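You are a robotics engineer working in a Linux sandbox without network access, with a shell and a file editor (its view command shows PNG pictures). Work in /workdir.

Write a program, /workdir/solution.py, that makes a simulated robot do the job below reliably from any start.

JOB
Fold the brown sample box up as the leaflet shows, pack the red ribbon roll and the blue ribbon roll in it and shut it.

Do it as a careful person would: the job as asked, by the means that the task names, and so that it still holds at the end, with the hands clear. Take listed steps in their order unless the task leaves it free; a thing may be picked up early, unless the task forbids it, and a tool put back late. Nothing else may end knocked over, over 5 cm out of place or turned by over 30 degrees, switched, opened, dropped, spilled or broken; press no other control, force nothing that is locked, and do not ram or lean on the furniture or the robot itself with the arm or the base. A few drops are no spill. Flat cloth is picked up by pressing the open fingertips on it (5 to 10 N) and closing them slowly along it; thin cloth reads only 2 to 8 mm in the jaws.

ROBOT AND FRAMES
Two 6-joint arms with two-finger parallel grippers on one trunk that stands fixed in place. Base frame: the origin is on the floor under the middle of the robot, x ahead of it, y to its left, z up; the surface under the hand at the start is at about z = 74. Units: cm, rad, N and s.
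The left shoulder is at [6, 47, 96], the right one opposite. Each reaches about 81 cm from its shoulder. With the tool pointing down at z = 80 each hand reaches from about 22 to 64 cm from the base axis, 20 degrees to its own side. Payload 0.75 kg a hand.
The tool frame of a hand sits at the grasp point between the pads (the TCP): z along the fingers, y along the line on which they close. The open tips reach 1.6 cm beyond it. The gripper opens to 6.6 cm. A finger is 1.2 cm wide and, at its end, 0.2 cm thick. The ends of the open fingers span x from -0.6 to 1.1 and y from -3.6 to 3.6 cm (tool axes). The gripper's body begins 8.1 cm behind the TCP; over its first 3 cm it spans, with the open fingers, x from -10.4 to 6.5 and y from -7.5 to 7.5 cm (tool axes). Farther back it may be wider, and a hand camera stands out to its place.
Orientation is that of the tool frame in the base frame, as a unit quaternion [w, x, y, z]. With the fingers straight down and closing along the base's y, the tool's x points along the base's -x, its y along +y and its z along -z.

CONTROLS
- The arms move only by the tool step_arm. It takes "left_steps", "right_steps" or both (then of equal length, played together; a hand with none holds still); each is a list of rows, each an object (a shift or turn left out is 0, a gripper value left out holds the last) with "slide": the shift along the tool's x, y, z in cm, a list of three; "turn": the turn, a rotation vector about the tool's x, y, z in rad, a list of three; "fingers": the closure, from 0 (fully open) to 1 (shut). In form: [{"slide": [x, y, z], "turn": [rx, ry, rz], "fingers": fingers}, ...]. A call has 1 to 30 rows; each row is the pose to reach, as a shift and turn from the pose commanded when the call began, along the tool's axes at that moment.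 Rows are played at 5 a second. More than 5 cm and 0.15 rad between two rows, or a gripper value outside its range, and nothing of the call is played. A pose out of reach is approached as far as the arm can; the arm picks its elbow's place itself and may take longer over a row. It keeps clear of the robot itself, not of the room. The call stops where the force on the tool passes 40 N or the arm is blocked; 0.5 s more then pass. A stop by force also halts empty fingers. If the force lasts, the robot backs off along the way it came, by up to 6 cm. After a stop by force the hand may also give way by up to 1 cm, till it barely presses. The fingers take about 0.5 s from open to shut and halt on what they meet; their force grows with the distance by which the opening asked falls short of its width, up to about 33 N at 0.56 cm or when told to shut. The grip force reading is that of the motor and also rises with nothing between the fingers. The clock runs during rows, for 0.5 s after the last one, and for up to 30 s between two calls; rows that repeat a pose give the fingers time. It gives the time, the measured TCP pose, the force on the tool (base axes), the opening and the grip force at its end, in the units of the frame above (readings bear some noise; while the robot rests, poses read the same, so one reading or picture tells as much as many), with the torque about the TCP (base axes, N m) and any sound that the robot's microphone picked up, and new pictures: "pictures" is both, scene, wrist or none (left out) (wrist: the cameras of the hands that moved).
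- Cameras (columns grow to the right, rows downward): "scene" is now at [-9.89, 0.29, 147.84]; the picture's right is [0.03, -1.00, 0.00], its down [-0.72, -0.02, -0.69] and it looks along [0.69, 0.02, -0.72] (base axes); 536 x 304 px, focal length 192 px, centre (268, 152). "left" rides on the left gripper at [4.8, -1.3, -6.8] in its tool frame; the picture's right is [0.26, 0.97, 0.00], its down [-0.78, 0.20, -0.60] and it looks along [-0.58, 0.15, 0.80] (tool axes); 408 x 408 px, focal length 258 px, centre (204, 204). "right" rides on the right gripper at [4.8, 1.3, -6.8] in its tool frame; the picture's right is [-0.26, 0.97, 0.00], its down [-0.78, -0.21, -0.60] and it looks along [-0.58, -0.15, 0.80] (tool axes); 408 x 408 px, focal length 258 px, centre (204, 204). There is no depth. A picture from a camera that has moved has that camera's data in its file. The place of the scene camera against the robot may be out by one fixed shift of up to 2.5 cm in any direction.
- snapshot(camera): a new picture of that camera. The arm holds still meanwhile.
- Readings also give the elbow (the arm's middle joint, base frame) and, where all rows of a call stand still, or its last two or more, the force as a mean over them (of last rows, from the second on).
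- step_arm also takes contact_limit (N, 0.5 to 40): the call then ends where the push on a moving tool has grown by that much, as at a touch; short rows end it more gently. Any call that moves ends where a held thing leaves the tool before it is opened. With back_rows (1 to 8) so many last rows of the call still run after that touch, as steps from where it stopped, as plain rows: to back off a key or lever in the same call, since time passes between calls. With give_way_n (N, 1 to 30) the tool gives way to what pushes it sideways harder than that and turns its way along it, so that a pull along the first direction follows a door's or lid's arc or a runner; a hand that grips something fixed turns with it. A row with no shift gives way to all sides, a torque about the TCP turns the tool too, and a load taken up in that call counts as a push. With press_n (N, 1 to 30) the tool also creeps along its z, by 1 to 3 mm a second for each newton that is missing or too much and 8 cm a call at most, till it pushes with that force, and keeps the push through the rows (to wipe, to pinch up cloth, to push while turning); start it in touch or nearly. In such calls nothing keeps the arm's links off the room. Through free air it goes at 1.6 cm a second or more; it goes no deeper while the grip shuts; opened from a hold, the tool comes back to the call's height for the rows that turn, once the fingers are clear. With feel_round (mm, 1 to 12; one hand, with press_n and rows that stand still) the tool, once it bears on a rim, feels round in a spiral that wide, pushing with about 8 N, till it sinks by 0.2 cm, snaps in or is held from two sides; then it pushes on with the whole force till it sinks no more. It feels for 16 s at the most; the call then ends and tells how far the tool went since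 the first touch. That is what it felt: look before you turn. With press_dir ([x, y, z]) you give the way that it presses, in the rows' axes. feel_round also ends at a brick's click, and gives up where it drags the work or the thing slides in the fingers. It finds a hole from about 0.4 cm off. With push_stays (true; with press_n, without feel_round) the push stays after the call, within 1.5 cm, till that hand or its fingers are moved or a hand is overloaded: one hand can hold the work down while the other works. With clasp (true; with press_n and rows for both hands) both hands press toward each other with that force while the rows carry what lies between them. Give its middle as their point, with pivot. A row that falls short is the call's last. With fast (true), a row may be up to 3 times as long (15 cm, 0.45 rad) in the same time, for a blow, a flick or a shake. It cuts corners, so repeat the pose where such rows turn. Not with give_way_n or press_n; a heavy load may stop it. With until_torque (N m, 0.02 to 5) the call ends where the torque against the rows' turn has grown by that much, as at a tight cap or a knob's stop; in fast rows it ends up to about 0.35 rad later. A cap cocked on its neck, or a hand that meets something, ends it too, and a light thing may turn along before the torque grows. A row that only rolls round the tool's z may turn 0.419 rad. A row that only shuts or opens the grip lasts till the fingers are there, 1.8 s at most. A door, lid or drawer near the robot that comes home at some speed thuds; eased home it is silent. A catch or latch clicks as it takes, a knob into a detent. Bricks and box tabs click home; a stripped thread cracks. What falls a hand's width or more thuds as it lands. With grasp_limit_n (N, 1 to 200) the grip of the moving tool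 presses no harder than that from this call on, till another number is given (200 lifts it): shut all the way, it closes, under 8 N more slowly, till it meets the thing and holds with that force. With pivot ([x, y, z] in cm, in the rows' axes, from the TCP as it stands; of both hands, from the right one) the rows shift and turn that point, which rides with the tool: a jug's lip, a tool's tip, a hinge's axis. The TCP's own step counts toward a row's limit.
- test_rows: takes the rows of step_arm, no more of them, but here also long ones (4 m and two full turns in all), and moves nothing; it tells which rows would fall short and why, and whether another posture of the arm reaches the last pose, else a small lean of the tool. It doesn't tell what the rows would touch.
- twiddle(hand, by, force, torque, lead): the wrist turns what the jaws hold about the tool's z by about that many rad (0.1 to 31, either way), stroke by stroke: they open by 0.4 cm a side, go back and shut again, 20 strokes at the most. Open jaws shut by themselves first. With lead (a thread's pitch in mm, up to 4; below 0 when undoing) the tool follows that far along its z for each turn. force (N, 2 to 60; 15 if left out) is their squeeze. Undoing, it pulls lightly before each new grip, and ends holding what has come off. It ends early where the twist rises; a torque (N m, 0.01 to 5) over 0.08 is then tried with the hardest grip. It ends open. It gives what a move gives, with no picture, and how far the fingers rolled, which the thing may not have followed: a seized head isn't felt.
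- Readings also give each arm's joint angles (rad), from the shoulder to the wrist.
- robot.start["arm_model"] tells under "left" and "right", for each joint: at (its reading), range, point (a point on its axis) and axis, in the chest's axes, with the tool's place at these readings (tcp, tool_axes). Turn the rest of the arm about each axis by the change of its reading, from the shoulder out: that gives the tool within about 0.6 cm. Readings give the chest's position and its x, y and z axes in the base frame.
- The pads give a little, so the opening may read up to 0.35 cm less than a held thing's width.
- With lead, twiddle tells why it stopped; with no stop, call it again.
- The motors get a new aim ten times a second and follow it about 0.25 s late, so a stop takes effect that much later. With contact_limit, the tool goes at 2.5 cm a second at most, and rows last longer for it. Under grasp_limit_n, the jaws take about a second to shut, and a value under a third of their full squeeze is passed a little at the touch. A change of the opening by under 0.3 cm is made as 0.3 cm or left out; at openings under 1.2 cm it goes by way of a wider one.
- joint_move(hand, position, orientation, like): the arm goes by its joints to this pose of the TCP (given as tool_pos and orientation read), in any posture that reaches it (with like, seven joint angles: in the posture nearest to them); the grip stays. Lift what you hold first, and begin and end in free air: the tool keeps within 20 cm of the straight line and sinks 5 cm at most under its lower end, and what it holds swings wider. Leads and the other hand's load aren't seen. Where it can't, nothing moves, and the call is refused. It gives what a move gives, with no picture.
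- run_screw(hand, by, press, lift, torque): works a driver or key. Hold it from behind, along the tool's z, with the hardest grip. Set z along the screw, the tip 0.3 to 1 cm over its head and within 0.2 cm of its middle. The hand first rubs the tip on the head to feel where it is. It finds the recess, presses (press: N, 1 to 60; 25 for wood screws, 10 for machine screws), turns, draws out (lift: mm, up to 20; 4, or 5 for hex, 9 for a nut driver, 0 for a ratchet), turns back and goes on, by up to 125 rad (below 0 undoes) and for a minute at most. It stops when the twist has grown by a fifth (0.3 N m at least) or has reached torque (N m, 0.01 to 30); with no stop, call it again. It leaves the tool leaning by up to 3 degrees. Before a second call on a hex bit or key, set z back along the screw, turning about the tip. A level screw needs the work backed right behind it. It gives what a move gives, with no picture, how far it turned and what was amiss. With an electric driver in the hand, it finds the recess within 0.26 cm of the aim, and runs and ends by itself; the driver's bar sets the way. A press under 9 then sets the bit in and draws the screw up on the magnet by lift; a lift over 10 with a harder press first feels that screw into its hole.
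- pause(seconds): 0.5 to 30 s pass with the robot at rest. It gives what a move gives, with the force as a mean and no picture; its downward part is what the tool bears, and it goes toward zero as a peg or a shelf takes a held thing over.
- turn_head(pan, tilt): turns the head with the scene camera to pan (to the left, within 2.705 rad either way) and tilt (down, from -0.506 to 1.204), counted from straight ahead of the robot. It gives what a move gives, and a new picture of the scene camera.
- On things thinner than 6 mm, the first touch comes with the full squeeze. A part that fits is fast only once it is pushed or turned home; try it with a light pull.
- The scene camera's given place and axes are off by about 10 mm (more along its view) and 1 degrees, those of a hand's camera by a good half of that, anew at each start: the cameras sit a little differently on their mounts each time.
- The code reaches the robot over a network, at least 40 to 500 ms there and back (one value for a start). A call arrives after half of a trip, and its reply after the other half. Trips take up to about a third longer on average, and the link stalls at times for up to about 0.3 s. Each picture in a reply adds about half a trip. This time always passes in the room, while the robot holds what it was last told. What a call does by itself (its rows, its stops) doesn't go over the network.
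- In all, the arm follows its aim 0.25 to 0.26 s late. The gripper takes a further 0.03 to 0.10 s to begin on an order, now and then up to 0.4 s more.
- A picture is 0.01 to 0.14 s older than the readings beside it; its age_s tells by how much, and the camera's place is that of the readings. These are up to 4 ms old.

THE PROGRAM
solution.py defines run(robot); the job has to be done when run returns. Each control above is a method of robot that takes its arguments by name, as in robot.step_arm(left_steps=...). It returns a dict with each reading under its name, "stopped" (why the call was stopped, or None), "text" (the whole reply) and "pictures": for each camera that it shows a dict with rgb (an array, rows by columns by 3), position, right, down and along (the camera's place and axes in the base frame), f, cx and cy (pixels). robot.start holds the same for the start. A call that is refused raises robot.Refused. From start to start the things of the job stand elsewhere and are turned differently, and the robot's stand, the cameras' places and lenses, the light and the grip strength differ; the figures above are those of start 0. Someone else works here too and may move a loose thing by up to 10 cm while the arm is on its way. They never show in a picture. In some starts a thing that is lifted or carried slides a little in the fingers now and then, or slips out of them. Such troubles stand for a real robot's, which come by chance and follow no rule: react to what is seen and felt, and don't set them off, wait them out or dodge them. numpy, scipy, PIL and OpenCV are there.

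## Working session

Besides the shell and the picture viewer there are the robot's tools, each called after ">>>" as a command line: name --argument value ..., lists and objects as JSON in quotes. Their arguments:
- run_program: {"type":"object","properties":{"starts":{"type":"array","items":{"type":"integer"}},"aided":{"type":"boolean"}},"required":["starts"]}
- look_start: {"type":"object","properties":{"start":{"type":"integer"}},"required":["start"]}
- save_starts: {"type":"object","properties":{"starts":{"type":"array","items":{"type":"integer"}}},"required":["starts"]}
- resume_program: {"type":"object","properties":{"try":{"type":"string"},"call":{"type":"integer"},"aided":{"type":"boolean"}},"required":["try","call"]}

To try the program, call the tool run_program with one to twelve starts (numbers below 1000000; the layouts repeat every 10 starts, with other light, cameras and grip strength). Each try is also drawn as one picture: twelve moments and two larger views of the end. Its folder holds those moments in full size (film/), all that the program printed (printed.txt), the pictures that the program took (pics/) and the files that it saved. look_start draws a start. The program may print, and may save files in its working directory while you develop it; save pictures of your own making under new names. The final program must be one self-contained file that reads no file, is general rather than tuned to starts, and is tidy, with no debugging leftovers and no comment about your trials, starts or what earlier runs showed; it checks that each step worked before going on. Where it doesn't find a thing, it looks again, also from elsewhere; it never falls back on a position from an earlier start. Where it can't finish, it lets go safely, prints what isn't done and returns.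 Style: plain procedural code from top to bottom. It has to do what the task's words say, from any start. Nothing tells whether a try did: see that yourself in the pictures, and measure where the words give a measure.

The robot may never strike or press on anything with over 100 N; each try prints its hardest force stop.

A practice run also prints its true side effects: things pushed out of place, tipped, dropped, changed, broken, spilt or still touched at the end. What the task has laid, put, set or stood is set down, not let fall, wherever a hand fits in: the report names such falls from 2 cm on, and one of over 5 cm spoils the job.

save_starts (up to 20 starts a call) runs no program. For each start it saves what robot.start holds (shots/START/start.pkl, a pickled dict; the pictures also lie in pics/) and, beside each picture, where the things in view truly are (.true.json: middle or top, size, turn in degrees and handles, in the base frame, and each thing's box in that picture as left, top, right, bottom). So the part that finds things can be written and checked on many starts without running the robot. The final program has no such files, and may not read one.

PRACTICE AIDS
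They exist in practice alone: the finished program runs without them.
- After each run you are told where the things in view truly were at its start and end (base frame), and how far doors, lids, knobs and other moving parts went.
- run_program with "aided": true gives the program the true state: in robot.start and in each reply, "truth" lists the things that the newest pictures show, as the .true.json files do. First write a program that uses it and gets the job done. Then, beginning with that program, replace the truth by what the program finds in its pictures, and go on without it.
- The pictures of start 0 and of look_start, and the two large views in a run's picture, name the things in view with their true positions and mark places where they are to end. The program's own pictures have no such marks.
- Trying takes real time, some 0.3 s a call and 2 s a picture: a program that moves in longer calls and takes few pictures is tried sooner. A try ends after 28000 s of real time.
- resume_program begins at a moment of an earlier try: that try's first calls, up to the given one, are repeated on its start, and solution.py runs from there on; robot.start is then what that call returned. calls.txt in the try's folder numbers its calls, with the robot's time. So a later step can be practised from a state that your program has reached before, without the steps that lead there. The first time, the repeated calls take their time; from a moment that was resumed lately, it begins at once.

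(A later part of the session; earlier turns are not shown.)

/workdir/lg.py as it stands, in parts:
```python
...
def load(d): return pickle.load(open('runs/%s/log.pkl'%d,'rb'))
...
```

```bash
cd /workdir && cat > s3.py <<'E'
import pickle,numpy as np,sys
R=pickle.load(open('/tmp/strokes.pkl','rb'))
f=lambda v,n=1:' '.join('%5.*f'%(n,x) for x in v)
def show(r,full=False):
    print('##',r['tag'],r['name'],r['h'],'az%.0f d%.0f est%.0f'%(r['az'],r['dist'],r['est']),'q',f(r['seq'][2]['q'],2))
    for x in r['seq']:
        if x['press']==7 and not full: break
        print(x['i'],'p%2.0f n%2d g%.2f'%(x['press'],x['n'],x['gap']),'in',f(x['inner']),'|out',f(x['outer'][[0,2]]),'|roll%5.1f'%x['roll'],'F',f(x['F'],0),'M',f(x['M'][:2],2),'box',f(x['box'][:2]),'%3.0f'%x['yaw'],'ang%4.0f'%x['ang'],'grip%.0f'%x['grip'],'STOP' if x['stop'] else '')
if __name__=='__main__':
  for a in sys.argv[1:]:
    run,st,nm,k=a.split('_'); nm={'LS':'left side','RS':'right side','IW':'inner wall','LW':'left lid wing','RW':'right lid wing','FL':'lid flap'}[nm]
    show([r for r in R if r['tag']=='%03d_start%s'%(int(run),st) and r['name']==nm][int(k)])
E
python3 s3.py 77_50_IW_0 76_30_IW_0 77_47_LS_0 77_47_LS_4
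```

```text
## 077_start50 inner wall right az32 d54 est0 q  1.07  1.07  0.83 -0.05  1.27  1.08
384 p 0 n 6 g6.59 in  -0.7   0.0   1.1 |out   5.8   0.6 |roll -4.8 F     1     2     2 M  0.09 -0.09 box   0.2   0.1   1 ang  -0 grip0 
385 p 6 n 8 g6.59 in  -0.9  -0.0   0.1 |out   5.6  -0.5 |roll -5.3 F    -7    -3    11 M  0.18 -0.41 box   0.3   0.2   1 ang   0 grip0 
386 p14 n 4 g6.59 in  -0.9   0.0   0.1 |out   5.6  -0.5 |roll -4.7 F     6     4    16 M  0.31 -0.84 box   0.3   0.2   1 ang   1 grip0 
387 p23 n 4 g6.59 in  -0.9  -0.1   0.0 |out   5.7  -0.4 |roll -4.1 F     1     1    24 M  0.40 -1.20 box   0.3   0.2   1 ang   1 grip0 
388 p23 n 2 g6.59 in  -0.8  -0.0   0.1 |out   5.7  -0.3 |roll -3.7 F     2     1    24 M  0.39 -1.30 box   0.3   0.2   1 ang   1 grip0 
389 p23 n 2 g6.59 in  -0.9  -0.0   0.1 |out   5.7  -0.3 |roll -3.1 F     2     1    26 M  0.35 -1.34 box   0.3   0.2   1 ang   1 grip0 
390 p23 n 2 g6.59 in  -0.9  -0.0   0.1 |out   5.7  -0.1 |roll -2.4 F     1     1    26 M  0.33 -1.37 box   0.3   0.2   1 ang   1 grip0 
391 p23 n 2 g6.59 in  -0.9  -0.0   0.1 |out   5.7  -0.1 |roll -1.7 F     2    -0    25 M  0.33 -1.33 box   0.3   0.2   1 ang   1 grip0 
392 p23 n 2 g6.59 in  -0.9  -0.0   0.0 |out   5.7  -0.1 |roll -1.1 F     1     0    25 M  0.34 -1.37 box   0.3   0.2   1 ang   1 grip0 
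393 p23 n 2 g6.59 in  -0.9  -0.0   0.1 |out   5.7   0.1 |roll -0.2 F     3     1    25 M  0.33 -1.25 box   0.3   0.2   1 ang   1 grip0 
394 p23 n 2 g6.59 in  -0.8   0.0   0.1 |out   5.7   0.2 |roll  0.2 F     1    -0    25 M  0.35 -1.30 box   0.3   0.2   1 ang   1 grip0 
395 p23 n 2 g6.59 in  -0.9   0.0   0.1 |out   5.7   0.2 |roll  0.6 F     1     1    25 M  0.35 -1.31 box   0.3   0.2   1 ang   1 grip0 
396 p23 n 2 g6.59 in  -0.9  -0.0   0.0 |out   5.7   0.2 |roll  1.3 F     0    -0    25 M  0.33 -1.30 box   0.3   0.2   1 ang   1 grip0 
397 p23 n 2 g6.59 in  -0.9  -0.0   0.0 |out   5.7   0.2 |roll  1.8 F    -0    -0    27 M  0.38 -1.38 box   0.3   0.2   1 ang   1 grip0 
398 p23 n 7 g2.85 in   0.4   0.3   0.1 |out   3.2   0.2 |roll  2.0 F    -3    -0    24 M  0.44 -0.71 box   1.6   0.4   1 ang   1 grip4 
399 p23 n 4 g0.94 in   1.0   0.4   0.1 |out   1.9   0.1 |roll  2.9 F    -4    -2    23 M  0.11 -0.19 box   2.1   0.5   1 ang   1 grip2 
400 p23 n 4 g0.35 in   1.2   0.5   0.1 |out   1.5   0.1 |roll  4.1 F     2     3    23 M  0.21 -0.11 box   2.3   0.6   1 ang   1 grip0 
401 p23 n 4 g0.31 in   1.1   0.4   0.1 |out   1.5   0.1 |roll  5.0 F    11     5    23 M  0.25 -0.17 box   2.3   0.6   1 ang   1 grip0 
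402 p23 n 4 g0.23 in   1.2   0.5   0.1 |out   1.4   0.2 |roll  6.3 F    16     8    23 M  0.23 -0.14 box   2.3   0.6   1 ang   1 grip0 
403 p23 n 4 g0.20 in   0.9   0.3   0.1 |out   1.1   0.1 |roll  7.0 F    19     9    24 M  0.28 -0.10 box   2.1   0.5   1 ang   1 grip0 
404 p23 n 4 g0.20 in   0.5   0.2   0.1 |out   0.7   0.1 |roll  7.5 F    20     7    26 M  0.32 -0.07 box   1.7   0.4   1 ang   1 grip0 
405 p23 n 4 g0.16 in  -0.1  -0.1   0.0 |out   0.1   0.1 |roll  7.6 F    20     7    26 M  0.32 -0.08 box   1.2   0.3   1 ang   1 grip0 
406 p23 n11 g0.16 in  -0.1  -0.1   0.1 |out   0.1   0.1 |roll  7.6 F    19     7    26 M  0.34 -0.08 box   1.1   0.3   1 ang   1 grip0 
## 076_start30 inner wall right az34 d56 est0 q  1.09  1.07  0.84 -0.21  1.20  1.15
376 p 0 n 6 g6.60 in  -0.8  -0.1   0.8 |out   5.8   0.2 |roll -5.5 F   -10    -3     2 M  0.04 -0.03 box   0.3   0.1   1 ang  -0 grip0 
377 p 6 n 8 g6.50 in  -0.7  -0.1   0.4 |out   5.8  -0.2 |roll -5.5 F   -17    -8     9 M  0.15  0.25 box   0.3   0.1   1 ang  -0 grip0 
378 p14 n 4 g6.40 in  -0.6  -0.1   0.4 |out   5.8  -0.2 |roll -5.0 F     2    -0    16 M  0.36  0.10 box   0.3   0.1   1 ang  -0 grip0 
379 p23 n 4 g6.36 in  -0.5  -0.1   0.2 |out   5.8  -0.2 |roll -4.3 F    -3    -2    23 M  0.47  0.25 box   0.3   0.1   1 ang  -0 grip0 
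380 p23 n 2 g6.36 in  -0.5  -0.0   0.3 |out   5.9  -0.1 |roll -3.8 F    -4    -3    24 M  0.38  0.13 box   0.3   0.1   1 ang  -0 grip0 
381 p23 n 2 g6.34 in  -0.5  -0.0   0.2 |out   5.9  -0.2 |roll -3.2 F    -4    -2    24 M  0.40  0.16 box   0.3   0.1   1 ang  -0 grip0 
382 p23 n 2 g6.60 in  -0.5  -0.1   0.1 |out   6.1  -0.1 |roll -2.3 F     1    -0    23 M  0.34 -1.18 box   0.3   0.1   1 ang   1 grip0 
383 p23 n 7 g5.68 in  -0.1   0.1   0.2 |out   5.6   0.0 |roll -1.9 F     4     1    21 M  0.23 -0.88 box   0.7   0.2   1 ang   2 grip15 
384 p23 n 4 g5.66 in  -0.1   0.1   0.1 |out   5.5   0.1 |roll -0.5 F     9     3    21 M  0.27 -0.83 box   0.7   0.2   1 ang   4 grip16 
385 p23 n 4 g5.64 in  -0.1   0.0   0.2 |out   5.5   0.3 |roll  0.9 F    12     6    22 M  0.28 -0.70 box   0.7   0.3   1 ang   5 grip15 
386 p23 n 4 g5.64 in  -0.3   0.0   0.1 |out   5.3   0.3 |roll  1.6 F    17     7    23 M  0.26 -0.66 box   0.5   0.4   1 ang   6 grip17 
387 p23 n 4 g5.62 in  -0.6  -0.0   0.1 |out   5.0   0.3 |roll  2.0 F    18     7    25 M  0.24 -0.76 box   0.3   0.5   2 ang   7 grip16 
388 p23 n 9 g5.52 in  -0.6   0.0   0.2 |out   4.7   1.8 |roll 15.9 F    16     3    25 M  0.33 -0.77 box   0.2   0.5   2 ang  23 grip16 
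389 p23 n 9 g4.84 in  -0.4   0.0   0.2 |out   3.8   2.6 |roll 29.5 F    12     4    29 M  0.55 -0.51 box  -0.1   0.6   3 ang  36 grip15 
390 p23 n 5 g4.78 in  -0.4   0.0   0.2 |out   3.4   3.1 |roll 37.1 F     8     1    25 M  0.31 -0.15 box  -0.1   0.7   3 ang  44 grip15 
391 p23 n11 g4.76 in  -0.4   0.0   0.2 |out   3.3   3.1 |roll 37.4 F     2    -3    29 M  0.30 -0.14 box  -0.1   0.7   3 ang  45 grip15 
## 077_start47 left side left az75 d63 est0 q  0.68  1.02  0.95  0.26  0.87 -0.54
64 p 0 n 6 g6.59 in  -0.8  -1.2   1.1 |out   5.8   0.5 |roll -5.0 F     0     3     3 M  0.08  0.00 box   0.5   0.5   0 ang   0 grip0 
65 p 6 n 8 g6.57 in  -0.7  -1.2   0.7 |out   5.8   0.1 |roll -4.9 F    -2    -6     9 M  0.18  0.30 box   0.5   0.5   0 ang   0 grip0 
66 p14 n 4 g6.54 in  -0.7  -1.1   0.5 |out   5.8   0.0 |roll -4.7 F     0    -0    16 M  0.35  0.49 box   0.5   0.5   0 ang   0 grip0 
67 p23 n 4 g6.51 in  -0.6  -1.1   0.6 |out   5.8   0.1 |roll -4.4 F    -1    -4    21 M  0.47  0.61 box   0.5   0.5   0 ang   0 grip0 
68 p23 n 2 g6.50 in  -0.7  -1.1   0.6 |out   5.8   0.1 |roll -4.2 F    -2    -8    24 M  0.49  0.59 box   0.5   0.5   0 ang   0 grip0 
69 p23 n 2 g6.50 in  -0.6  -1.2   0.5 |out   5.9   0.1 |roll -3.3 F    -2    -7    25 M  0.51  0.65 box   0.5   0.5   0 ang   0 grip0 
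70 p23 n 2 g6.50 in  -0.7  -1.2   0.4 |out   5.8   0.0 |roll -3.0 F    -2    -8    24 M  0.49  0.66 box   0.5   0.5   0 ang   0 grip0 
71 p23 n 2 g6.50 in  -0.6  -1.1   0.3 |out   5.9   0.1 |roll -2.3 F    -2    -8    25 M  0.50  0.35 box   0.5   0.5   0 ang   0 grip0 
72 p23 n 2 g6.59 in  -0.8  -1.0   0.4 |out   5.8   0.1 |roll -1.9 F     0    -5    22 M  0.37 -0.26 box   0.6   0.7   0 ang   0 grip0 
73 p23 n 2 g6.59 in  -0.7  -0.8   0.4 |out   5.9   0.2 |roll -1.3 F     1    -1    21 M  0.26 -0.94 box   0.5   0.9   0 ang   0 grip0 
74 p23 n 7 g4.49 in   0.9  -0.7   0.3 |out   5.4   0.3 |roll -0.4 F     2    -3    16 M -0.01 -0.37 box   0.6   0.9   0 ang   2 grip9 
75 p23 n 4 g4.21 in   1.3  -0.6   0.4 |out   5.5   0.4 |roll -0.1 F     7     1    24 M  0.13 -0.73 box   0.6   0.9   0 ang   2 grip16 
76 p23 n 4 g4.21 in   1.2  -0.6   0.4 |out   5.4   0.5 |roll  0.3 F     8     5    23 M  0.15 -0.68 box   0.6   1.0   0 ang   2 grip16 
77 p23 n 4 g1.67 in   1.7  -0.5   0.5 |out   3.4   0.5 |roll  0.6 F     5     1    24 M  0.14  0.03 box   0.6   1.0   0 ang   0 grip6 
78 p23 n 4 g0.87 in   1.9  -0.4   0.5 |out   2.8   0.5 |roll  0.7 F     8     4    26 M  0.23 -0.08 box   0.6   1.0   0 ang   0 grip2 
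79 p23 n 4 g0.83 in   1.9  -0.4   0.4 |out   2.8   0.4 |roll  0.8 F    10     8    25 M  0.14 -0.06 box   0.6   1.0   0 ang   0 grip2 
80 p23 n 4 g0.80 in   2.0  -0.5   0.4 |out   2.8   0.4 |roll  0.9 F    12    10    23 M  0.11 -0.01 box   0.6   1.0   0 ang   0 grip0 
81 p23 n 4 g0.77 in   1.9  -0.4   0.5 |out   2.7   0.5 |roll  1.0 F    15    11    25 M  0.14 -0.00 box   0.6   1.0   0 ang   0 grip0 
82 p23 n11 g0.76 in   1.9  -0.5   0.4 |out   2.7   0.4 |roll  1.1 F    14     8    26 M  0.18 -0.02 box   0.6   1.0   0 ang   0 grip0 
## 077_start47 left side left az78 d61 est0 q  0.74  1.02  0.93  0.15  1.05 -0.41
192 p 0 n 6 g6.58 in  -1.2  -2.0   1.1 |out   5.4   0.6 |roll -4.9 F    -0    -1     2 M  0.08  0.02 box   0.1  -0.2   0 ang   0 grip0 
193 p 6 n 8 g6.55 in  -1.2  -2.0   0.5 |out   5.4  -0.0 |roll -4.8 F    -1    -5     9 M  0.21  0.33 box   0.1  -0.2   0 ang   0 grip0 
194 p14 n 4 g6.52 in  -1.1  -2.0   0.6 |out   5.4   0.0 |roll -4.7 F     1     1    16 M  0.45  0.54 box   0.1  -0.2   0 ang   0 grip0 
195 p23 n 4 g6.51 in  -1.1  -2.0   0.5 |out   5.4   0.0 |roll -4.4 F    -2    -3    23 M  0.57  0.70 box   0.1  -0.2   0 ang   0 grip0 
196 p23 n 2 g6.50 in  -1.1  -2.0   0.5 |out   5.4   0.0 |roll -4.2 F    -2    -9    23 M  0.30  0.66 box   0.1  -0.2   0 ang   0 grip0 
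197 p23 n 2 g6.50 in  -1.1  -2.0   0.4 |out   5.4   0.0 |roll -3.6 F    -1    -5    23 M  0.50  0.66 box   0.1  -0.2   0 ang   0 grip0 
198 p23 n 2 g6.50 in  -1.1  -1.9   0.4 |out   5.4   0.1 |roll -2.8 F    -2    -3    24 M  0.53  0.68 box   0.1  -0.2   0 ang   0 grip0 
199 p23 n 2 g6.50 in  -1.1  -2.0   0.3 |out   5.4   0.0 |roll -2.3 F    -1    -5    25 M  0.55  0.23 box   0.1  -0.2   0 ang   0 grip0 
200 p23 n 2 g6.59 in  -1.1  -1.9   0.3 |out   5.5   0.1 |roll -2.0 F     1    -1    23 M  0.40 -0.89 box   0.1  -0.1   0 ang   0 grip1 
201 p23 n 7 g6.03 in  -0.9  -1.8   0.3 |out   5.1   0.1 |roll -1.7 F     2     1    21 M  0.34 -0.78 box   0.2  -0.0   0 ang   0 grip14 
202 p23 n 4 g6.01 in  -1.0  -1.8   0.3 |out   5.0   0.2 |roll -1.5 F     3     0    23 M  0.34 -0.79 box   0.2  -0.0   0 ang   1 grip16 
203 p23 n 4 g6.01 in  -0.9  -1.8   0.3 |out   5.1   0.1 |roll -1.1 F     6     2    24 M  0.26 -0.76 box   0.2  -0.0   0 ang   1 grip16 
204 p23 n 4 g5.99 in  -0.9  -1.8   0.3 |out   5.1   0.2 |roll -0.8 F     8     2    24 M  0.28 -0.82 box   0.2  -0.0   0 ang   2 grip15 
205 p23 n 4 g5.99 in  -1.0  -1.7   0.3 |out   5.0   0.3 |roll -0.6 F     9     3    23 M  0.23 -0.76 box   0.1   0.1   1 ang   2 grip15 
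206 p23 n 4 g5.98 in  -1.2  -1.7   0.3 |out   4.8   0.2 |roll -0.6 F    11     3    24 M  0.19 -0.71 box   0.0   0.2   1 ang   2 grip15 
207 p23 n 4 g5.98 in  -1.3  -1.6   0.4 |out   4.7   0.3 |roll -0.5 F    12     6    22 M  0.19 -0.71 box  -0.1   0.4   2 ang   2 grip15 
208 p23 n 9 g5.88 in  -1.6  -1.5   0.4 |out   4.2   1.7 |roll 12.5 F    12     5    26 M  0.25 -0.81 box  -0.3   0.6   3 ang  18 grip17 
209 p23 n 9 g0.76 in  -2.9  -1.5   0.4 |out  -2.2   0.7 |roll 24.9 F     5     3    21 M  0.09  0.03 box  -1.7   0.7   4 ang   7 grip0 
210 p23 n11 g0.41 in  -2.9  -1.6   0.4 |out  -2.5   0.6 |roll 25.3 F     3     3    25 M  0.24  0.06 box  -1.7   0.6   4 ang   7 grip0 
```

```bash
cd /workdir && python3 s3.py 77_47_LS_1 77_47_LS_3 77_47_LS_5 77_47_LS_6 77_47_LS_8 | grep -v "n 2 g"
```

```text
## 077_start47 left side left az75 d63 est0 q  0.68  0.99  1.01  0.26  0.85 -0.55
96 p 0 n 6 g6.59 in  -1.2  -2.0   1.1 |out   5.3   0.5 |roll -5.0 F     0     1     2 M  0.16 -0.04 box   0.2  -0.3   0 ang   0 grip0 
97 p 6 n 8 g6.57 in  -1.2  -1.9   0.6 |out   5.4   0.0 |roll -5.0 F    -2    -6    10 M  0.20  0.33 box   0.2  -0.3   0 ang   0 grip0 
98 p14 n 4 g6.54 in  -1.1  -1.9   0.6 |out   5.4   0.1 |roll -4.7 F    -1    -0    15 M  0.37  0.46 box   0.2  -0.3   0 ang   0 grip0 
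99 p23 n 4 g6.51 in  -1.2  -1.9   0.6 |out   5.3   0.1 |roll -4.5 F    -2    -5    22 M  0.48  0.68 box   0.2  -0.3   0 ang   0 grip0 
106 p23 n 7 g4.40 in   0.7  -1.5   0.4 |out   5.1   0.3 |roll -0.7 F     2     0    17 M  0.13 -0.48 box   0.2   0.1   0 ang   2 grip13 
107 p23 n 4 g4.19 in   0.9  -1.4   0.5 |out   5.1   0.4 |roll -0.4 F     4     2    24 M  0.16 -0.68 box   0.2   0.1   0 ang   2 grip16 
108 p23 n 4 g4.19 in   0.9  -1.4   0.4 |out   5.0   0.4 |roll -0.1 F     7     3    24 M  0.13 -0.69 box   0.2   0.1   0 ang   2 grip16 
109 p23 n 4 g4.19 in   0.8  -1.4   0.5 |out   5.0   0.5 |roll  0.1 F     9     2    24 M  0.13 -0.63 box   0.1   0.2   0 ang   2 grip15 
110 p23 n 4 g2.32 in   1.2  -1.3   0.4 |out   3.5   0.4 |roll  0.6 F     8     4    22 M  0.08  0.14 box   0.1   0.2   0 ang   0 grip4 
111 p23 n 4 g0.84 in   1.5  -1.3   0.4 |out   2.4   0.4 |roll  0.7 F    10     5    26 M  0.20  0.03 box   0.1   0.2   0 ang   0 grip4 
112 p23 n 4 g0.73 in   1.5  -1.3   0.5 |out   2.2   0.5 |roll  1.0 F    13     9    25 M  0.13  0.01 box   0.1   0.2   0 ang   0 grip0 
113 p23 n 4 g0.70 in   1.4  -1.3   0.4 |out   2.1   0.5 |roll  1.1 F    14    10    26 M  0.19 -0.01 box   0.1   0.2   0 ang   0 grip0 
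114 p23 n11 g0.70 in   1.5  -1.2   0.4 |out   2.2   0.5 |roll  1.1 F    14     7    27 M  0.16  0.00 box   0.1   0.2   0 ang   0 grip0 
## 077_start47 left side left az76 d62 est0 q  0.72  1.01  0.98  0.25  0.86 -0.51
159 p 0 n 6 g6.59 in  -1.1   0.1   1.1 |out   5.5   0.5 |roll -4.9 F     1     3     2 M  0.13 -0.03 box   0.1  -0.2   0 ang   0 grip0 
160 p 6 n 8 g6.57 in  -1.1   0.2   0.7 |out   5.5   0.2 |roll -4.9 F    -2    -6    10 M  0.24  0.30 box   0.1  -0.2   0 ang   0 grip0 
161 p14 n 4 g6.55 in  -1.1   0.2   0.6 |out   5.4   0.1 |roll -4.7 F    -1    -1    15 M  0.36  0.46 box   0.1  -0.2   0 ang   0 grip0 
162 p23 n 4 g6.52 in  -1.1   0.2   0.6 |out   5.4   0.1 |roll -4.4 F    -2    -6    23 M  0.51  0.68 box   0.1  -0.2   0 ang   0 grip0 
168 p23 n 7 g4.55 in   0.5   0.6   0.4 |out   5.1   0.3 |roll -1.3 F     5     4    17 M  0.11 -0.52 box   0.2   0.1   0 ang   2 grip11 
169 p23 n 4 g4.33 in   0.8   0.7   0.4 |out   5.1   0.3 |roll -1.2 F     5    -0    25 M  0.21 -0.66 box   0.2   0.1   0 ang   2 grip15 
170 p23 n 4 g4.33 in   0.7   0.6   0.3 |out   5.1   0.3 |roll -0.8 F     7     3    24 M  0.18 -0.63 box   0.2   0.1   0 ang   2 grip14 
171 p23 n 4 g4.33 in   0.7   0.7   0.4 |out   5.1   0.3 |roll -0.5 F     9     2    25 M  0.10 -0.65 box   0.2   0.1   0 ang   2 grip14 
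172 p23 n 4 g4.33 in   0.8   0.6   0.4 |out   5.1   0.4 |roll -0.3 F    11     6    24 M  0.14 -0.62 box   0.2   0.2   0 ang   2 grip16 
173 p23 n 4 g4.33 in   0.6   0.7   0.4 |out   4.9   0.4 |roll -0.3 F    11     7    24 M  0.10 -0.68 box   0.1   0.2   1 ang   2 grip16 
174 p23 n 4 g4.33 in   0.5   0.7   0.4 |out   4.8   0.4 |roll -0.3 F    13     7    24 M  0.11 -0.63 box  -0.0   0.4   2 ang   2 grip16 
175 p23 n 4 g4.33 in  -1.0   1.0   0.4 |out   3.3   0.4 |roll -0.6 F    11     9    25 M  0.10 -0.65 box  -1.6   0.7   1 ang   1 grip17 
176 p23 n 9 g1.23 in  -2.3   1.3   0.5 |out  -1.1   0.8 |roll 12.2 F     7     5    21 M -0.13  0.19 box  -2.9   1.0   2 ang   0 grip0 
177 p23 n11 g0.46 in  -2.3   1.3   0.4 |out  -1.9   0.5 |roll 12.5 F     5     3    27 M  0.16  0.01 box  -2.9   1.0   2 ang   0 grip0 
## 077_start47 left side left az79 d60 est2 q  0.74  0.99  0.99  0.15  1.02 -0.38
224 p 0 n 6 g6.59 in  -1.3  -2.0   1.1 |out   5.3   0.5 |roll -5.2 F     0     2     2 M  0.14 -0.00 box   0.1  -0.2   0 ang   7 grip0 
225 p 6 n 8 g6.57 in  -1.3  -2.0   0.5 |out   5.3  -0.1 |roll -5.2 F    -1    -8     9 M  0.06  0.39 box   0.1  -0.2   0 ang   7 grip0 
226 p14 n 4 g6.55 in  -1.2  -1.9   0.6 |out   5.3   0.0 |roll -5.0 F     0    -1    15 M  0.29  0.48 box   0.1  -0.2   0 ang   7 grip0 
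227 p23 n 4 g6.52 in  -1.2  -2.0   0.5 |out   5.3  -0.0 |roll -4.7 F    -2    -4    24 M  0.53  0.65 box   0.1  -0.2   0 ang   7 grip0 
233 p23 n 7 g5.85 in  -0.9  -1.7   0.3 |out   5.0   0.1 |roll -2.0 F     0    -5    22 M  0.31 -0.65 box   0.1  -0.0   0 ang   7 grip15 
234 p23 n 4 g5.85 in  -0.9  -1.7   0.3 |out   5.0   0.1 |roll -1.6 F     5     2    24 M  0.35 -0.77 box   0.2   0.0   0 ang   8 grip16 
235 p23 n 4 g5.81 in  -0.9  -1.7   0.3 |out   4.9   0.2 |roll -1.2 F     6     2    24 M  0.35 -0.61 box   0.2   0.1   0 ang   8 grip17 
236 p23 n 4 g5.78 in  -0.8  -1.7   0.3 |out   5.0   0.1 |roll -1.0 F     7     2    25 M  0.27 -0.75 box   0.2   0.1   0 ang   9 grip16 
237 p23 n 4 g5.77 in  -0.9  -1.7   0.2 |out   4.8   0.1 |roll -0.8 F    10     5    24 M  0.24 -0.65 box   0.1   0.2   1 ang   9 grip15 
238 p23 n 4 g5.77 in  -1.0  -1.5   0.4 |out   4.7   0.3 |roll -0.7 F    11     5    25 M  0.24 -0.67 box  -0.1   0.3   2 ang   9 grip15 
239 p23 n 4 g5.77 in  -1.3  -1.5   0.4 |out   4.5   0.3 |roll -0.8 F    11     3    24 M  0.21 -0.64 box  -0.2   0.5   3 ang   9 grip15 
240 p23 n 9 g5.66 in  -1.6  -1.4   0.4 |out   4.0   1.6 |roll 12.1 F    12     4    26 M  0.16 -0.64 box  -0.4   0.7   3 ang  25 grip16 
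241 p23 n 9 g5.00 in  -2.2  -1.3   0.5 |out   2.5   2.3 |roll 21.4 F    -0    -1    -0 M  0.04  0.03 box  -2.3   1.0   4 ang   9 grip0 STOP
242 p 0 n 3 g6.44 in  -2.6  -1.2   0.5 |out   3.4   2.8 |roll 21.2 F     0    -5     2 M -0.08 -0.03 box  -2.4   1.1   4 ang   9 grip0 
243 p 0 n10 g6.45 in  -4.2  -2.0  11.9 |out   1.8  14.3 |roll 21.1 F     1    -0    -4 M -0.09  0.01 box  -2.4   1.1   4 ang   9 grip0 
## 077_start47 left side left az86 d61 est8 q  0.83  0.96  1.04 -0.01  0.96 -0.17
251 p 0 n 6 g6.45 in  -0.9  -2.2   0.9 |out   5.5   1.0 |roll  1.1 F    -0    -3     3 M  0.08 -0.03 box   0.2  -0.2   0 ang   9 grip0 
252 p 6 n 8 g6.45 in  -0.9  -2.0   0.3 |out   5.5   0.4 |roll  1.2 F    -1    -8     9 M  0.18 -0.27 box   0.2  -0.0   0 ang   9 grip0 
253 p14 n 4 g6.44 in  -0.9  -1.8   0.3 |out   5.5   0.4 |roll  1.2 F     1     3    15 M  0.29 -0.53 box   0.2   0.2   0 ang   9 grip0 
254 p23 n 4 g6.44 in  -0.9  -1.8   0.3 |out   5.5   0.5 |roll  1.4 F     0    -2    23 M  0.39 -0.77 box   0.2   0.2   0 ang   9 grip0 
255 p23 n 7 g4.89 in   0.1  -1.6   0.3 |out   5.0   0.4 |roll  1.8 F     4     4    18 M  0.23 -0.46 box   0.2   0.2   0 ang  10 grip11 
256 p23 n 4 g4.65 in   0.4  -1.6   0.3 |out   5.0   0.5 |roll  2.1 F     6     2    24 M  0.33 -0.63 box   0.2   0.2   0 ang  10 grip16 
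257 p23 n 4 g4.65 in   0.3  -1.5   0.4 |out   4.9   0.6 |roll  2.5 F     7    -8    24 M  0.08 -0.52 box   0.2   0.2   0 ang  10 grip15 
258 p23 n 4 g4.65 in   0.2  -1.5   0.4 |out   4.8   0.6 |roll  2.6 F     9     1    25 M  0.32 -0.61 box   0.1   0.4   1 ang  10 grip16 
259 p23 n 4 g4.65 in  -0.1  -1.4   0.3 |out   4.5   0.5 |roll  2.4 F    11     4    24 M  0.25 -0.53 box  -0.1   0.7   2 ang  10 grip15 
260 p23 n 4 g4.65 in  -0.3  -1.3   0.3 |out   4.3   0.5 |roll  2.4 F    11     4    24 M  0.21 -0.51 box  -0.4   0.8   2 ang  10 grip15 
261 p23 n 6 g3.98 in  -0.6  -1.1   0.6 |out   3.3   1.5 |roll 12.1 F     0     3     2 M  0.09 -0.19 box  -1.2   1.2   3 ang  21 grip5 STOP
262 p 0 n 3 g5.47 in  -1.2  -1.0   0.6 |out   4.2   1.7 |roll 12.1 F    -0     3     1 M  0.07  0.00 box  -1.5   1.2   3 ang  11 grip0 
263 p 0 n10 g5.47 in  -2.1  -1.8  12.5 |out   3.3  13.6 |roll 11.8 F    -0    -0    -4 M -0.07  0.03 box  -1.5   1.2   3 ang  11 grip0 
## 077_start47 left side left az90 d62 est23 q  0.87  0.88  1.24 -0.02  0.66 -0.08
297 p 0 n 6 g6.57 in  -1.5  -2.1   1.1 |out   5.1   1.2 |roll  1.2 F    -0     2     2 M  0.11  0.00 box   0.1  -0.2   1 ang  22 grip0 
298 p 6 n 8 g6.57 in  -1.5  -1.8   0.4 |out   5.1   0.6 |roll  1.4 F    -0    -5    10 M  0.12 -0.23 box   0.2  -0.0   1 ang  22 grip0 
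299 p14 n 4 g6.55 in  -1.5  -1.7   0.4 |out   5.1   0.5 |roll  1.3 F    -0    -1    16 M  0.29 -0.47 box   0.2   0.1  -0 ang  22 grip0 
300 p23 n 4 g6.55 in  -1.5  -1.6   0.3 |out   5.1   0.5 |roll  1.3 F     0    -3    22 M  0.31 -0.71 box   0.2   0.3  -0 ang  22 grip0 
301 p23 n 7 g4.28 in  -0.0  -1.3   0.4 |out   4.3   0.5 |roll  1.1 F     3     0    20 M  0.18 -0.46 box  -0.0   0.4  -0 ang  24 grip16 
302 p23 n 4 g4.28 in   0.0  -1.3   0.4 |out   4.3   0.5 |roll  1.3 F     4    -9    23 M -0.07 -0.49 box  -0.0   0.4  -0 ang  24 grip16 
303 p23 n 4 g4.28 in   0.1  -1.2   0.4 |out   4.3   0.5 |roll  1.4 F     7    -6    25 M  0.19 -0.47 box  -0.1   0.3  -0 ang  24 grip14 
304 p23 n 4 g4.28 in  -0.0  -1.2   0.4 |out   4.2   0.5 |roll  1.6 F     7    -8    26 M  0.24 -0.50 box  -0.1   0.4  -0 ang  24 grip15 
305 p23 n 4 g4.28 in  -0.2  -1.0   0.5 |out   4.1   0.6 |roll  1.6 F     9    -8    26 M  0.20 -0.47 box  -0.3   0.5   1 ang  25 grip16 
306 p23 n 4 g4.28 in  -0.8  -0.9   0.4 |out   3.5   0.6 |roll  1.4 F    10    -8    26 M  0.15 -0.39 box  -0.8   0.7   1 ang  24 grip15 
307 p23 n 6 g3.81 in  -2.1  -0.6   0.7 |out   1.7   1.0 |roll  4.8 F    -2     4     5 M  0.03 -0.30 box  -2.4   1.0   1 ang  32 grip10 STOP
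308 p 0 n 3 g5.31 in  -2.0  -0.5   0.8 |out   3.3   1.3 |roll  4.6 F    -0     3     2 M  0.02 -0.03 box  -2.3   1.1   1 ang  23 grip0 
309 p 0 n10 g5.31 in  -2.1  -2.1  12.4 |out   3.1  12.8 |roll  4.6 F    -1     0    -5 M -0.06 -0.02 box  -2.3   1.1   1 ang  23 grip0 
```

```bash
cd /workdir && cat > s4.py <<'E'
from s3 import *
for r in R:
    if not r['stop']: continue
    k=[j for j,x in enumerate(r['seq']) if x['stop']]
    if not k: continue
    k=k[0]; x=r['seq'][k]; p=r['seq'][k-1]
    print(r['tag'][1:3]+'_'+r['tag'].split('start')[1],r['name'][:9],r['h'][0],'az%4.0f d%.0f est%2.0f'%(r['az'],r['dist'],r['est']),'| before: g%.1f roll%3.0f ang%3.0f F'%(p['gap'],p['roll'],p['ang']),f(p['F'],0).replace('  ',' '),'| p%d n%d%s g%.1f roll%3.0f ang%3.0f F'%(x['press'],x['n'],'C' if x['lim'] else '',x['gap'],x['roll'],x['ang']),f(x['F'],0).replace('  ',' '))
E
python3 s4.py
```

```text
74_15 right sid l az-101 d55 est35 | before: g1.0 roll 27 ang120 F   14   8  30 | p23 n4 g1.7 roll 36 ang113 F   1   3   4
74_15 left side r az -58 d62 est 0 | before: g4.7 roll 27 ang 30 F   12  -1  24 | p23 n6 g5.0 roll 33 ang 11 F   -2   1   5
74_16 right sid r az  71 d47 est 0 | before: g5.7 roll 13 ang 19 F   14   8  29 | p23 n9 g5.9 roll 23 ang  9 F   -1   1  -0
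74_16 right sid r az  89 d44 est30 | before: g1.3 roll  2 ang 92 F   11   5  24 | p23 n6 g1.8 roll  6 ang 72 F   -1  -2   1
74_18 left side r az -77 d64 est 2 | before: g5.5 roll -0 ang  6 F   14  -6  23 | p23 n9 g5.5 roll  5 ang  5 F   -1   3   1
74_18 left lid  r az -27 d45 est27 | before: g2.8 roll 33 ang 70 F   3   2  18 | p7 n16 g3.8 roll 33 ang 55 F   0  -0   3
75_20 inner wal l az 128 d55 est 0 | before: g6.0 roll -3 ang  1 F   14  -18  28 | p23 n4 g6.2 roll -2 ang  1 F   -0  -0   3
75_23 left side r az -62 d61 est17 | before: g4.4 roll 29 ang 47 F   16  -8  27 | p23 n3 g4.2 roll 33 ang 52 F   -1   3   4
75_24 right sid l az-110 d58 est17 | before: g4.6 roll 37 ang 40 F   9   4  23 | p7 n5 g3.7 roll 36 ang 18 F   2   4  -0
75_24 left side l az  65 d62 est 0 | before: g5.6 roll 25 ang 33 F   15   7  27 | p23 n8 g4.8 roll 32 ang 14 F   -1   1   1
75_24 left side l az  71 d60 est25 | before: g6.6 roll  2 ang 24 F   1  -1  22 | p23 n7C g5.6 roll  1 ang 25 F   -2  -5  -0
75_24 left side l az  67 d60 est32 | before: g1.1 roll 16 ang107 F   15   8  27 | p23 n6 g1.5 roll 26 ang 96 F   -1   0   1
75_24 lid flap r az-117 d41 est 0 | before: g6.6 roll -2 ang  1 F   3   6  25 | p23 n7C g5.9 roll -2 ang  1 F   0   1   3
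75_25 left side l az  62 d60 est 2 | before: g4.8 roll 24 ang 35 F   15   6  25 | p23 n8 g4.9 roll 28 ang 14 F   -0   2   0
75_25 right lid r az 137 d36 est 0 | before: g4.8 roll 26 ang 37 F   15  -4  28 | p23 n7 g4.1 roll 31 ang 15 F   -3   2   0
75_26 left side r az -77 d46 est 0 | before: g5.8 roll 11 ang 18 F   10   3  26 | p23 n9 g6.1 roll 12 ang  2 F   -0  -1  -1
75_26 right sid r az  62 d48 est 0 | before: g5.7 roll 26 ang 35 F   14   7  28 | p23 n7 g5.7 roll 31 ang 14 F   -0  -2   2
75_26 inner wal r az  27 d59 est 0 | before: g5.1 roll 17 ang 20 F   19   6  28 | p23 n9 g3.4 roll 28 ang  3 F   -6  -3   2
75_27 left side l az  82 d64 est 4 | before: g5.4 roll 12 ang 16 F   13   8  27 | p23 n9 g5.2 roll 20 ang  6 F   -0  -2   2
75_29 right sid r az  86 d56 est17 | before: g4.4 roll  1 ang 24 F   9   1  23 | p23 n4 g5.1 roll  1 ang 23 F   -1  -4  -0
75_29 right sid r az  89 d57 est18 | before: g4.2 roll  1 ang 24 F   8  -8  24 | p23 n4 g3.9 roll  1 ang 27 F   1  -0   6
76_32 right sid l az-128 d50 est 0 | before: g5.2 roll -2 ang  0 F   5   6  24 | p23 n4 g5.4 roll -2 ang  1 F   -2  -2  -0
76_33 right sid l az-144 d46 est35 | before: g1.2 roll  0 ang 89 F   16   8  30 | p23 n4 g1.1 roll -0 ang 86 F   -2  -0   2
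76_33 left side l az  51 d60 est55 | before: g5.1 roll  2 ang 55 F   2  -1  23 | p23 n7C g4.2 roll  2 ang 60 F   -1  -2   3
76_34 left side l az  65 d59 est10 | before: g4.5 roll 29 ang 42 F   13   7  27 | p23 n3 g4.2 roll 30 ang 45 F   -1  -1   2
76_34 left side l az  72 d59 est18 | before: g4.4 roll 16 ang 36 F   13   6  28 | p23 n6 g3.9 roll 19 ang 42 F   -3  -0   2
76_35 left side l az  59 d60 est16 | before: g4.5 roll 17 ang 33 F   17   5  24 | p23 n6 g4.2 roll 19 ang 37 F   -3   0   4
76_35 left lid  r az -29 d45 est28 | before: g1.3 roll 19 ang131 F   13   2  28 | p23 n6 g0.8 roll 32 ang113 F   -2  -0   2
76_35 right lid r az 137 d37 est17 | before: g4.8 roll 15 ang 34 F   14  -4  29 | p23 n6 g4.0 roll 27 ang 19 F   -3   2   2
76_35 right lid r az 143 d40 est27 | before: g1.1 roll 14 ang105 F   14  -3  26 | p23 n6 g2.0 roll 28 ang100 F   -5   2   3
76_36 right sid r az  88 d43 est28 | before: g1.1 roll 15 ang104 F   10  -3  29 | p23 n6 g1.9 roll 29 ang103 F   1  -3   6
76_37 left side l az  82 d65 est 5 | before: g5.0 roll 12 ang 16 F   14   8  28 | p23 n9 g4.3 roll 19 ang  5 F   -1  -2   3
76_37 left side l az  82 d63 est30 | before: g4.0 roll  2 ang 32 F   12   6  26 | p23 n4 g3.5 roll  1 ang 36 F   -2  -4   5
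76_38 left lid  r az -29 d43 est34 | before: g1.0 roll 30 ang140 F   10   5  26 | p23 n3 g1.0 roll 37 ang118 F   -1  -0  -0
77_40 inner wal l az 126 d55 est 0 | before: g4.5 roll 23 ang 27 F   14  -10  31 | p23 n9 g1.1 roll 32 ang  8 F   -5   4   1
77_40 inner wal l az 126 d55 est 8 | before: g5.0 roll 25 ang 39 F   13  -8  29 | p23 n5 g3.7 roll 33 ang 11 F   -8   6   0
77_41 right sid l az-118 d52 est 0 | before: g6.0 roll -2 ang  1 F   6   8  23 | p23 n4 g6.0 roll -3 ang  0 F   -3  -5   1
77_41 right sid l az-119 d53 est 0 | before: g6.6 roll -3 ang  0 F   8  13  26 | p23 n7C g5.7 roll -3 ang  1 F   -1  -2   2
77_41 right sid l az-119 d53 est 1 | before: g4.7 roll 37 ang 41 F   10   5  23 | p7 n5 g4.7 roll 36 ang 38 F   2   2   6
77_43 right sid r az  86 d62 est28 | before: g6.5 roll  1 ang 27 F   1  -3  20 | p23 n7C g4.9 roll  1 ang 29 F   -0  -4  -0
77_43 right lid r az 142 d38 est28 | before: g1.0 roll 28 ang120 F   16  -6  27 | p23 n4 g1.9 roll 33 ang105 F   -4   2   5
77_44 left side l az  59 d59 est34 | before: g1.3 roll 17 ang110 F   16   9  26 | p23 n6 g1.3 roll 27 ang100 F   1   1  -1
77_45 right sid l az-102 d56 est28 | before: g3.9 roll  1 ang 32 F   12  12  27 | p23 n4 g3.5 roll  1 ang 39 F   -1   1   5
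77_45 left side l az  62 d60 est27 | before: g4.1 roll 16 ang 43 F   15   6  26 | p23 n6 g3.6 roll 20 ang 50 F   -4  -1   3
77_46 left side r az -81 d45 est10 | before: g5.7 roll  2 ang 10 F   9   1  21 | p23 n6 g6.5 roll 11 ang 10 F   -2   0   3
77_46 right sid r az  83 d46 est18 | before: g5.0 roll 15 ang 43 F   10   3  29 | p23 n6 g5.7 roll 17 ang 24 F   -0  -1   4
77_47 left side l az  79 d60 est 2 | before: g5.7 roll 12 ang 25 F   12   4  26 | p23 n9 g5.0 roll 21 ang  9 F   -0  -1  -0
77_47 left side l az  86 d61 est 8 | before: g4.7 roll  2 ang 10 F   11   4  24 | p23 n6 g4.0 roll 12 ang 21 F   0   3   2
77_47 left side l az  90 d62 est23 | before: g4.3 roll  1 ang 24 F   10  -8  26 | p23 n6 g3.8 roll  5 ang 32 F   -2   4   5
77_49 right sid r az  79 d59 est 0 | before: g5.3 roll 11 ang 16 F   11   2  25 | p23 n9 g6.1 roll 16 ang  4 F   -1  -6  -0
77_49 right sid r az  89 d57 est29 | before: g4.0 roll  1 ang 32 F   8  -7  25 | p23 n4 g3.7 roll  1 ang 35 F   -0   3   3
77_50 left side r az -74 d40 est19 | before: g5.2 roll 16 ang 39 F   11   0  27 | p23 n6 g4.5 roll 19 ang 35 F   -0   3   2
77_50 right sid r az 126 d48 est17 | before: g5.5 roll  1 ang 16 F   12  -9  25 | p23 n4 g5.7 roll  0 ang 16 F   -2   1  -2
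```

```bash
cd /workdir && cat > s5.py <<'E'
from s3 import *
for r in R:
    if r['est']>=7: continue
    s=r['seq']; k=[j for j,x in enumerate(s) if x['lim']==17]
    if not k: continue
    k=k[0]; x,p=s[k],s[k-1]; A=np.nanmax([y['ang'] for y in s]); 
    pre=[y for y in s[k+1:] if y['press']==23 and y['n']==4][-1:] or [x]; y=pre[0]
    rel=lambda z:z['inner'][0]-z['box'][0]
    if A<30 or len(sys.argv)>1: print(r['tag'][1:3]+'_'+r['tag'].split('start')[1],r['name'][:9],r['h'][0],'az%4.0f d%.0f'%(r['az'],r['dist']),'rolls%d M %.1f>%.1f'%(k-4,s[3]['M'][1],p['M'][1]),'zout%.2f/%.2f'%(s[3]['outer'][2],p['outer'][2]),'in %.1f>%.1f>%.1f'%(rel(p),rel(x),rel(y)),'g%.1f>%.1f'%(x['gap'],y['gap']),'Fz%.0f Fo%.0f'%(x['F'][2],y['F'][0]),'max%.0f'%A,'!' if r['stop'] else '')
E
python3 s5.py
```

```text
74_16 left side r az -77 d46 rolls5 M 0.8>-0.8 zout-0.19/-0.22 in -1.1>-1.0>-1.1 g6.1>6.1 Fz23 Fo10 max2 
74_16 left side r az -80 d45 rolls5 M 0.8>-0.2 zout-0.23/-0.23 in -1.0>-1.0>-1.0 g6.1>6.1 Fz23 Fo10 max18 
74_16 right sid r az  71 d47 rolls5 M 0.6>-1.1 zout-0.10/-0.02 in -1.2>-1.1>-1.2 g5.8>5.8 Fz22 Fo14 max19 !
74_18 left side r az -73 d65 rolls6 M 0.6>-0.7 zout0.11/0.15 in -1.8>-0.9>-0.7 g5.5>5.2 Fz16 Fo16 max15 
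74_18 left side r az -77 d64 rolls6 M 0.7>-0.8 zout0.16/0.20 in -1.6>-1.1>-1.0 g5.7>5.5 Fz17 Fo14 max7 !
74_19 left side r az -79 d60 rolls5 M 0.8>-1.0 zout-0.02/0.09 in -1.2>-1.2>-1.3 g6.1>6.0 Fz22 Fo12 max18 
74_19 right sid r az  79 d59 rolls5 M 0.7>-0.3 zout0.08/0.07 in -0.6>-0.5>-0.6 g5.7>5.7 Fz23 Fo13 max17 
75_20 left side r az -66 d41 rolls5 M 0.7>-1.0 zout-0.15/-0.18 in -1.0>-1.0>-1.0 g5.8>5.8 Fz24 Fo13 max19 
75_20 inner wal l az 128 d55 rolls6 M 1.1>-0.6 zout0.08/0.11 in -1.1>-1.1>-1.0 g6.0>6.2 Fz28 Fo-0 max1 !
75_24 lid flap r az-117 d41 rolls6 M 1.0>-0.2 zout-0.27/-0.27 in -1.3>-1.3>-1.3 g5.9>5.9 Fz3 Fo0 max1 !
75_25 left side l az  59 d60 rolls4 M 0.6>-0.9 zout0.07/0.20 in -0.7>-0.5>-0.7 g5.8>5.8 Fz20 Fo16 max18 
75_26 left side r az -77 d46 rolls4 M 0.8>-0.3 zout-0.21/-0.27 in -1.2>-1.2>-1.0 g6.1>5.9 Fz25 Fo10 max18 !
75_26 inner wal r az  27 d59 rolls3 M 0.3>-1.1 zout0.22/0.34 in 0.0>0.0>-0.0 g5.2>5.2 Fz20 Fo20 max20 !
75_27 left side l az  82 d64 rolls5 M 0.7>-0.7 zout-0.01/-0.00 in -0.9>-0.7>-0.5 g5.7>5.4 Fz18 Fo14 max16 !
75_27 right sid l az -80 d64 rolls6 M 0.7>-0.8 zout0.20/0.20 in -0.7>-0.7>-0.7 g5.7>5.6 Fz20 Fo11 max17 
75_28 right sid r az  75 d65 rolls5 M 0.6>-0.9 zout0.21/0.24 in -0.3>-0.2>-0.2 g5.4>5.2 Fz20 Fo14 max16 
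75_29 left side r az -80 d60 rolls5 M 0.7>-0.5 zout0.03/0.02 in -1.2>-1.2>-1.2 g6.0>6.0 Fz22 Fo12 max16 
75_29 right sid r az  77 d59 rolls5 M 0.6>-0.5 zout0.10/0.09 in -0.5>-0.5>-0.5 g5.7>5.6 Fz22 Fo12 max17 
76_30 left side r az -66 d41 rolls5 M 0.7>-1.0 zout-0.06/-0.05 in -1.0>-0.9>-0.9 g5.8>5.8 Fz24 Fo14 max19 
76_30 right lid r az 147 d31 rolls6 M 1.0>-0.8 zout-0.11/-0.09 in -1.4>-1.3>-1.6 g5.4>5.3 Fz26 Fo15 max21 
76_31 left side r az -58 d61 rolls5 M 0.5>-0.9 zout0.01/0.08 in -1.1>-0.5>-0.4 g5.6>5.4 Fz18 Fo17 max19 
76_32 right sid l az-128 d50 rolls7 M 1.3>-0.4 zout0.15/0.20 in -0.5>-0.2>-0.2 g5.2>5.4 Fz24 Fo-2 max1 !
76_32 left lid  r az -31 d47 rolls4 M 0.5>-0.9 zout0.16/0.14 in -1.8>-1.7>-2.0 g5.5>5.5 Fz23 Fo18 max5 
76_33 right sid r az  87 d62 rolls6 M 0.7>-0.2 zout0.31/0.25 in -0.8>-0.7>-0.8 g5.5>5.5 Fz19 Fo9 max1 
76_33 left side r az -70 d64 rolls5 M 0.6>-0.8 zout0.03/0.19 in -1.0>-0.7>-0.5 g5.7>5.4 Fz16 Fo16 max18 
76_36 left side r az -77 d46 rolls5 M 0.9>-1.0 zout-0.26/-0.22 in -1.0>-0.9>-0.7 g6.1>5.8 Fz23 Fo10 max18 
76_36 right sid r az  77 d46 rolls5 M 0.8>-0.2 zout-0.20/-0.18 in -1.1>-1.1>-1.1 g5.8>5.8 Fz24 Fo13 max18 
76_36 inner wal r az  24 d58 rolls10 M -1.2>-1.3 zout0.13/0.76 in -0.4>-0.4>-0.4 g1.9>0.3 Fz24 Fo23 max2 
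76_37 left side l az  82 d65 rolls5 M 0.7>-0.7 zout0.02/0.13 in -1.2>-0.5>-0.2 g5.5>5.0 Fz16 Fo13 max16 !
76_38 right sid r az  77 d65 rolls5 M 0.6>-0.9 zout0.12/0.25 in -0.3>0.5>0.8 g4.8>4.4 Fz18 Fo13 max14 
76_39 left side r az -79 d60 rolls5 M 0.7>-0.8 zout0.05/0.02 in -1.2>-1.2>-1.3 g6.0>6.0 Fz24 Fo13 max15 
76_39 right sid r az  77 d58 rolls5 M 0.7>-0.2 zout0.09/0.08 in -0.6>-0.6>-0.6 g5.7>5.7 Fz24 Fo9 max17 
77_40 left side r az -66 d41 rolls6 M 0.7>-1.1 zout-0.05/-0.04 in -1.1>-1.1>-1.1 g6.0>5.9 Fz23 Fo14 max20 
77_40 right sid r az 125 d47 rolls6 M 1.0>-0.8 zout-0.06/-0.06 in -1.1>-1.1>-1.0 g6.0>6.0 Fz26 Fo11 max18 
77_40 inner wal l az 126 d55 rolls7 M 1.0>-0.2 zout0.28/0.28 in -1.1>-0.2>0.4 g5.2>4.6 Fz20 Fo14 max27 !
77_40 right lid r az 149 d32 rolls6 M 1.1>-0.8 zout-0.12/-0.11 in -1.3>-1.3>-1.5 g5.3>5.3 Fz27 Fo14 max22 
77_41 right sid l az-118 d52 rolls6 M 1.0>-0.8 zout-0.04/-0.02 in -1.3>-1.4>-1.3 g6.0>6.0 Fz25 Fo-3 max1 !
77_41 right sid l az-119 d53 rolls6 M 1.1>-0.2 zout0.06/0.15 in -1.1>-1.1>-1.1 g5.7>5.7 Fz2 Fo-1 max1 !
77_41 left side l az  53 d61 rolls5 M 0.3>-1.1 zout0.16/0.22 in -0.6>0.2>0.6 g4.9>4.5 Fz17 Fo19 max17 
77_43 left lid  r az -29 d49 rolls3 M 0.4>-1.0 zout-0.27/-0.15 in -1.2>-1.3>-1.5 g5.4>5.4 Fz24 Fo18 max23 
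77_45 left lid  r az -25 d46 rolls3 M 0.4>-1.1 zout-0.18/-0.13 in -1.3>-1.3>-1.3 g5.5>5.5 Fz23 Fo17 max23 
77_45 lid flap r az-111 d44 rolls6 M 1.0>-0.9 zout-0.18/-0.15 in -1.2>-1.1>-1.1 g6.0>6.0 Fz26 Fo10 max22 
77_46 left side r az -77 d46 rolls4 M 0.8>-0.5 zout-0.26/-0.25 in -1.0>-1.0>-0.8 g6.0>5.8 Fz22 Fo11 max1 
77_46 left side r az -79 d45 rolls5 M 0.8>-1.1 zout-0.35/-0.31 in -1.0>-1.0>-1.0 g6.1>6.0 Fz24 Fo10 max17 
77_46 right sid r az  73 d48 rolls5 M 0.7>-0.8 zout-0.17/-0.22 in -1.1>-1.0>-1.0 g5.8>5.8 Fz24 Fo14 max19 
77_47 left side l az  75 d63 rolls6 M 0.6>-0.9 zout0.10/0.21 in -1.2>0.3>1.3 g4.5>0.8 Fz16 Fo15 max2 
77_47 left side l az  75 d63 rolls6 M 0.7>-0.9 zout0.12/0.14 in -1.2>0.5>1.3 g4.4>0.7 Fz17 Fo14 max2 
77_47 left side l az  74 d63 rolls5 M 0.6>-0.8 zout0.11/0.15 in -1.2>0.4>0.6 g4.5>4.2 Fz16 Fo9 max2 
77_47 left side l az  76 d62 rolls5 M 0.7>-0.7 zout0.12/0.16 in -1.2>0.3>0.5 g4.5>4.3 Fz17 Fo11 max2 
77_47 left side l az  78 d61 rolls5 M 0.7>-0.9 zout0.04/0.11 in -1.2>-1.1>-1.1 g6.0>6.0 Fz21 Fo12 max18 
77_47 left side l az  79 d60 rolls5 M 0.6>-0.8 zout-0.01/0.02 in -1.3>-1.0>-1.1 g5.8>5.8 Fz22 Fo11 max25 !
77_48 left side r az -75 d65 rolls6 M 0.6>-0.8 zout0.18/0.21 in -1.6>-0.9>-0.3 g5.4>4.8 Fz18 Fo14 max14 
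77_49 left side r az -79 d60 rolls6 M 0.7>-0.9 zout0.11/0.08 in -1.4>-1.3>-1.5 g6.2>6.1 Fz24 Fo11 max18 
77_49 right sid r az  79 d59 rolls5 M 0.7>-0.5 zout0.13/0.12 in -0.4>-0.5>-0.2 g5.6>5.3 Fz24 Fo10 max16 !
77_50 left side r az -66 d41 rolls5 M 0.7>-1.0 zout-0.07/-0.03 in -1.0>-1.0>-1.1 g6.0>6.0 Fz24 Fo12 max20 
77_50 inner wal r az  32 d54 rolls10 M -1.2>-1.4 zout-0.44/0.23 in -1.1>-1.2>-1.2 g2.9>0.2 Fz24 Fo20 max1 
77_50 inner wal r az  31 d54 rolls10 M -1.2>-1.4 zout-0.38/0.26 in -0.9>-0.9>-0.8 g2.7>0.3 Fz23 Fo21 max1 
77_50 inner wal r az  31 d55 rolls10 M -1.2>-1.3 zout-0.41/0.32 in -0.9>-0.9>-0.9 g2.4>0.3 Fz22 Fo21 max1 
77_50 inner wal r az  31 d55 rolls10 M -1.2>-1.3 zout-0.46/0.27 in -1.0>-0.9>-1.0 g2.7>0.3 Fz24 Fo21 max1 
77_50 inner wal r az  32 d54 rolls10 M -1.2>-1.3 zout-0.42/0.25 in -0.9>-0.9>-1.0 g3.1>0.3 Fz24 Fo21 max1 
77_50 inner wal r az  31 d54 rolls10 M -1.1>-1.3 zout-0.49/0.21 in -1.0>-1.0>-1.1 g2.4>0.3 Fz24 Fo21 max1 
77_50 inner wal r az  31 d55 rolls10 M -1.1>-1.3 zout-0.38/0.39 in -1.1>-1.1>-1.1 g3.2>0.2 Fz24 Fo22 max1 
77_50 inner wal r az  31 d55 rolls10 M -1.1>-1.4 zout-0.37/0.28 in -1.1>-1.1>-1.1 g1.9>0.3 Fz23 Fo21 max1 
```

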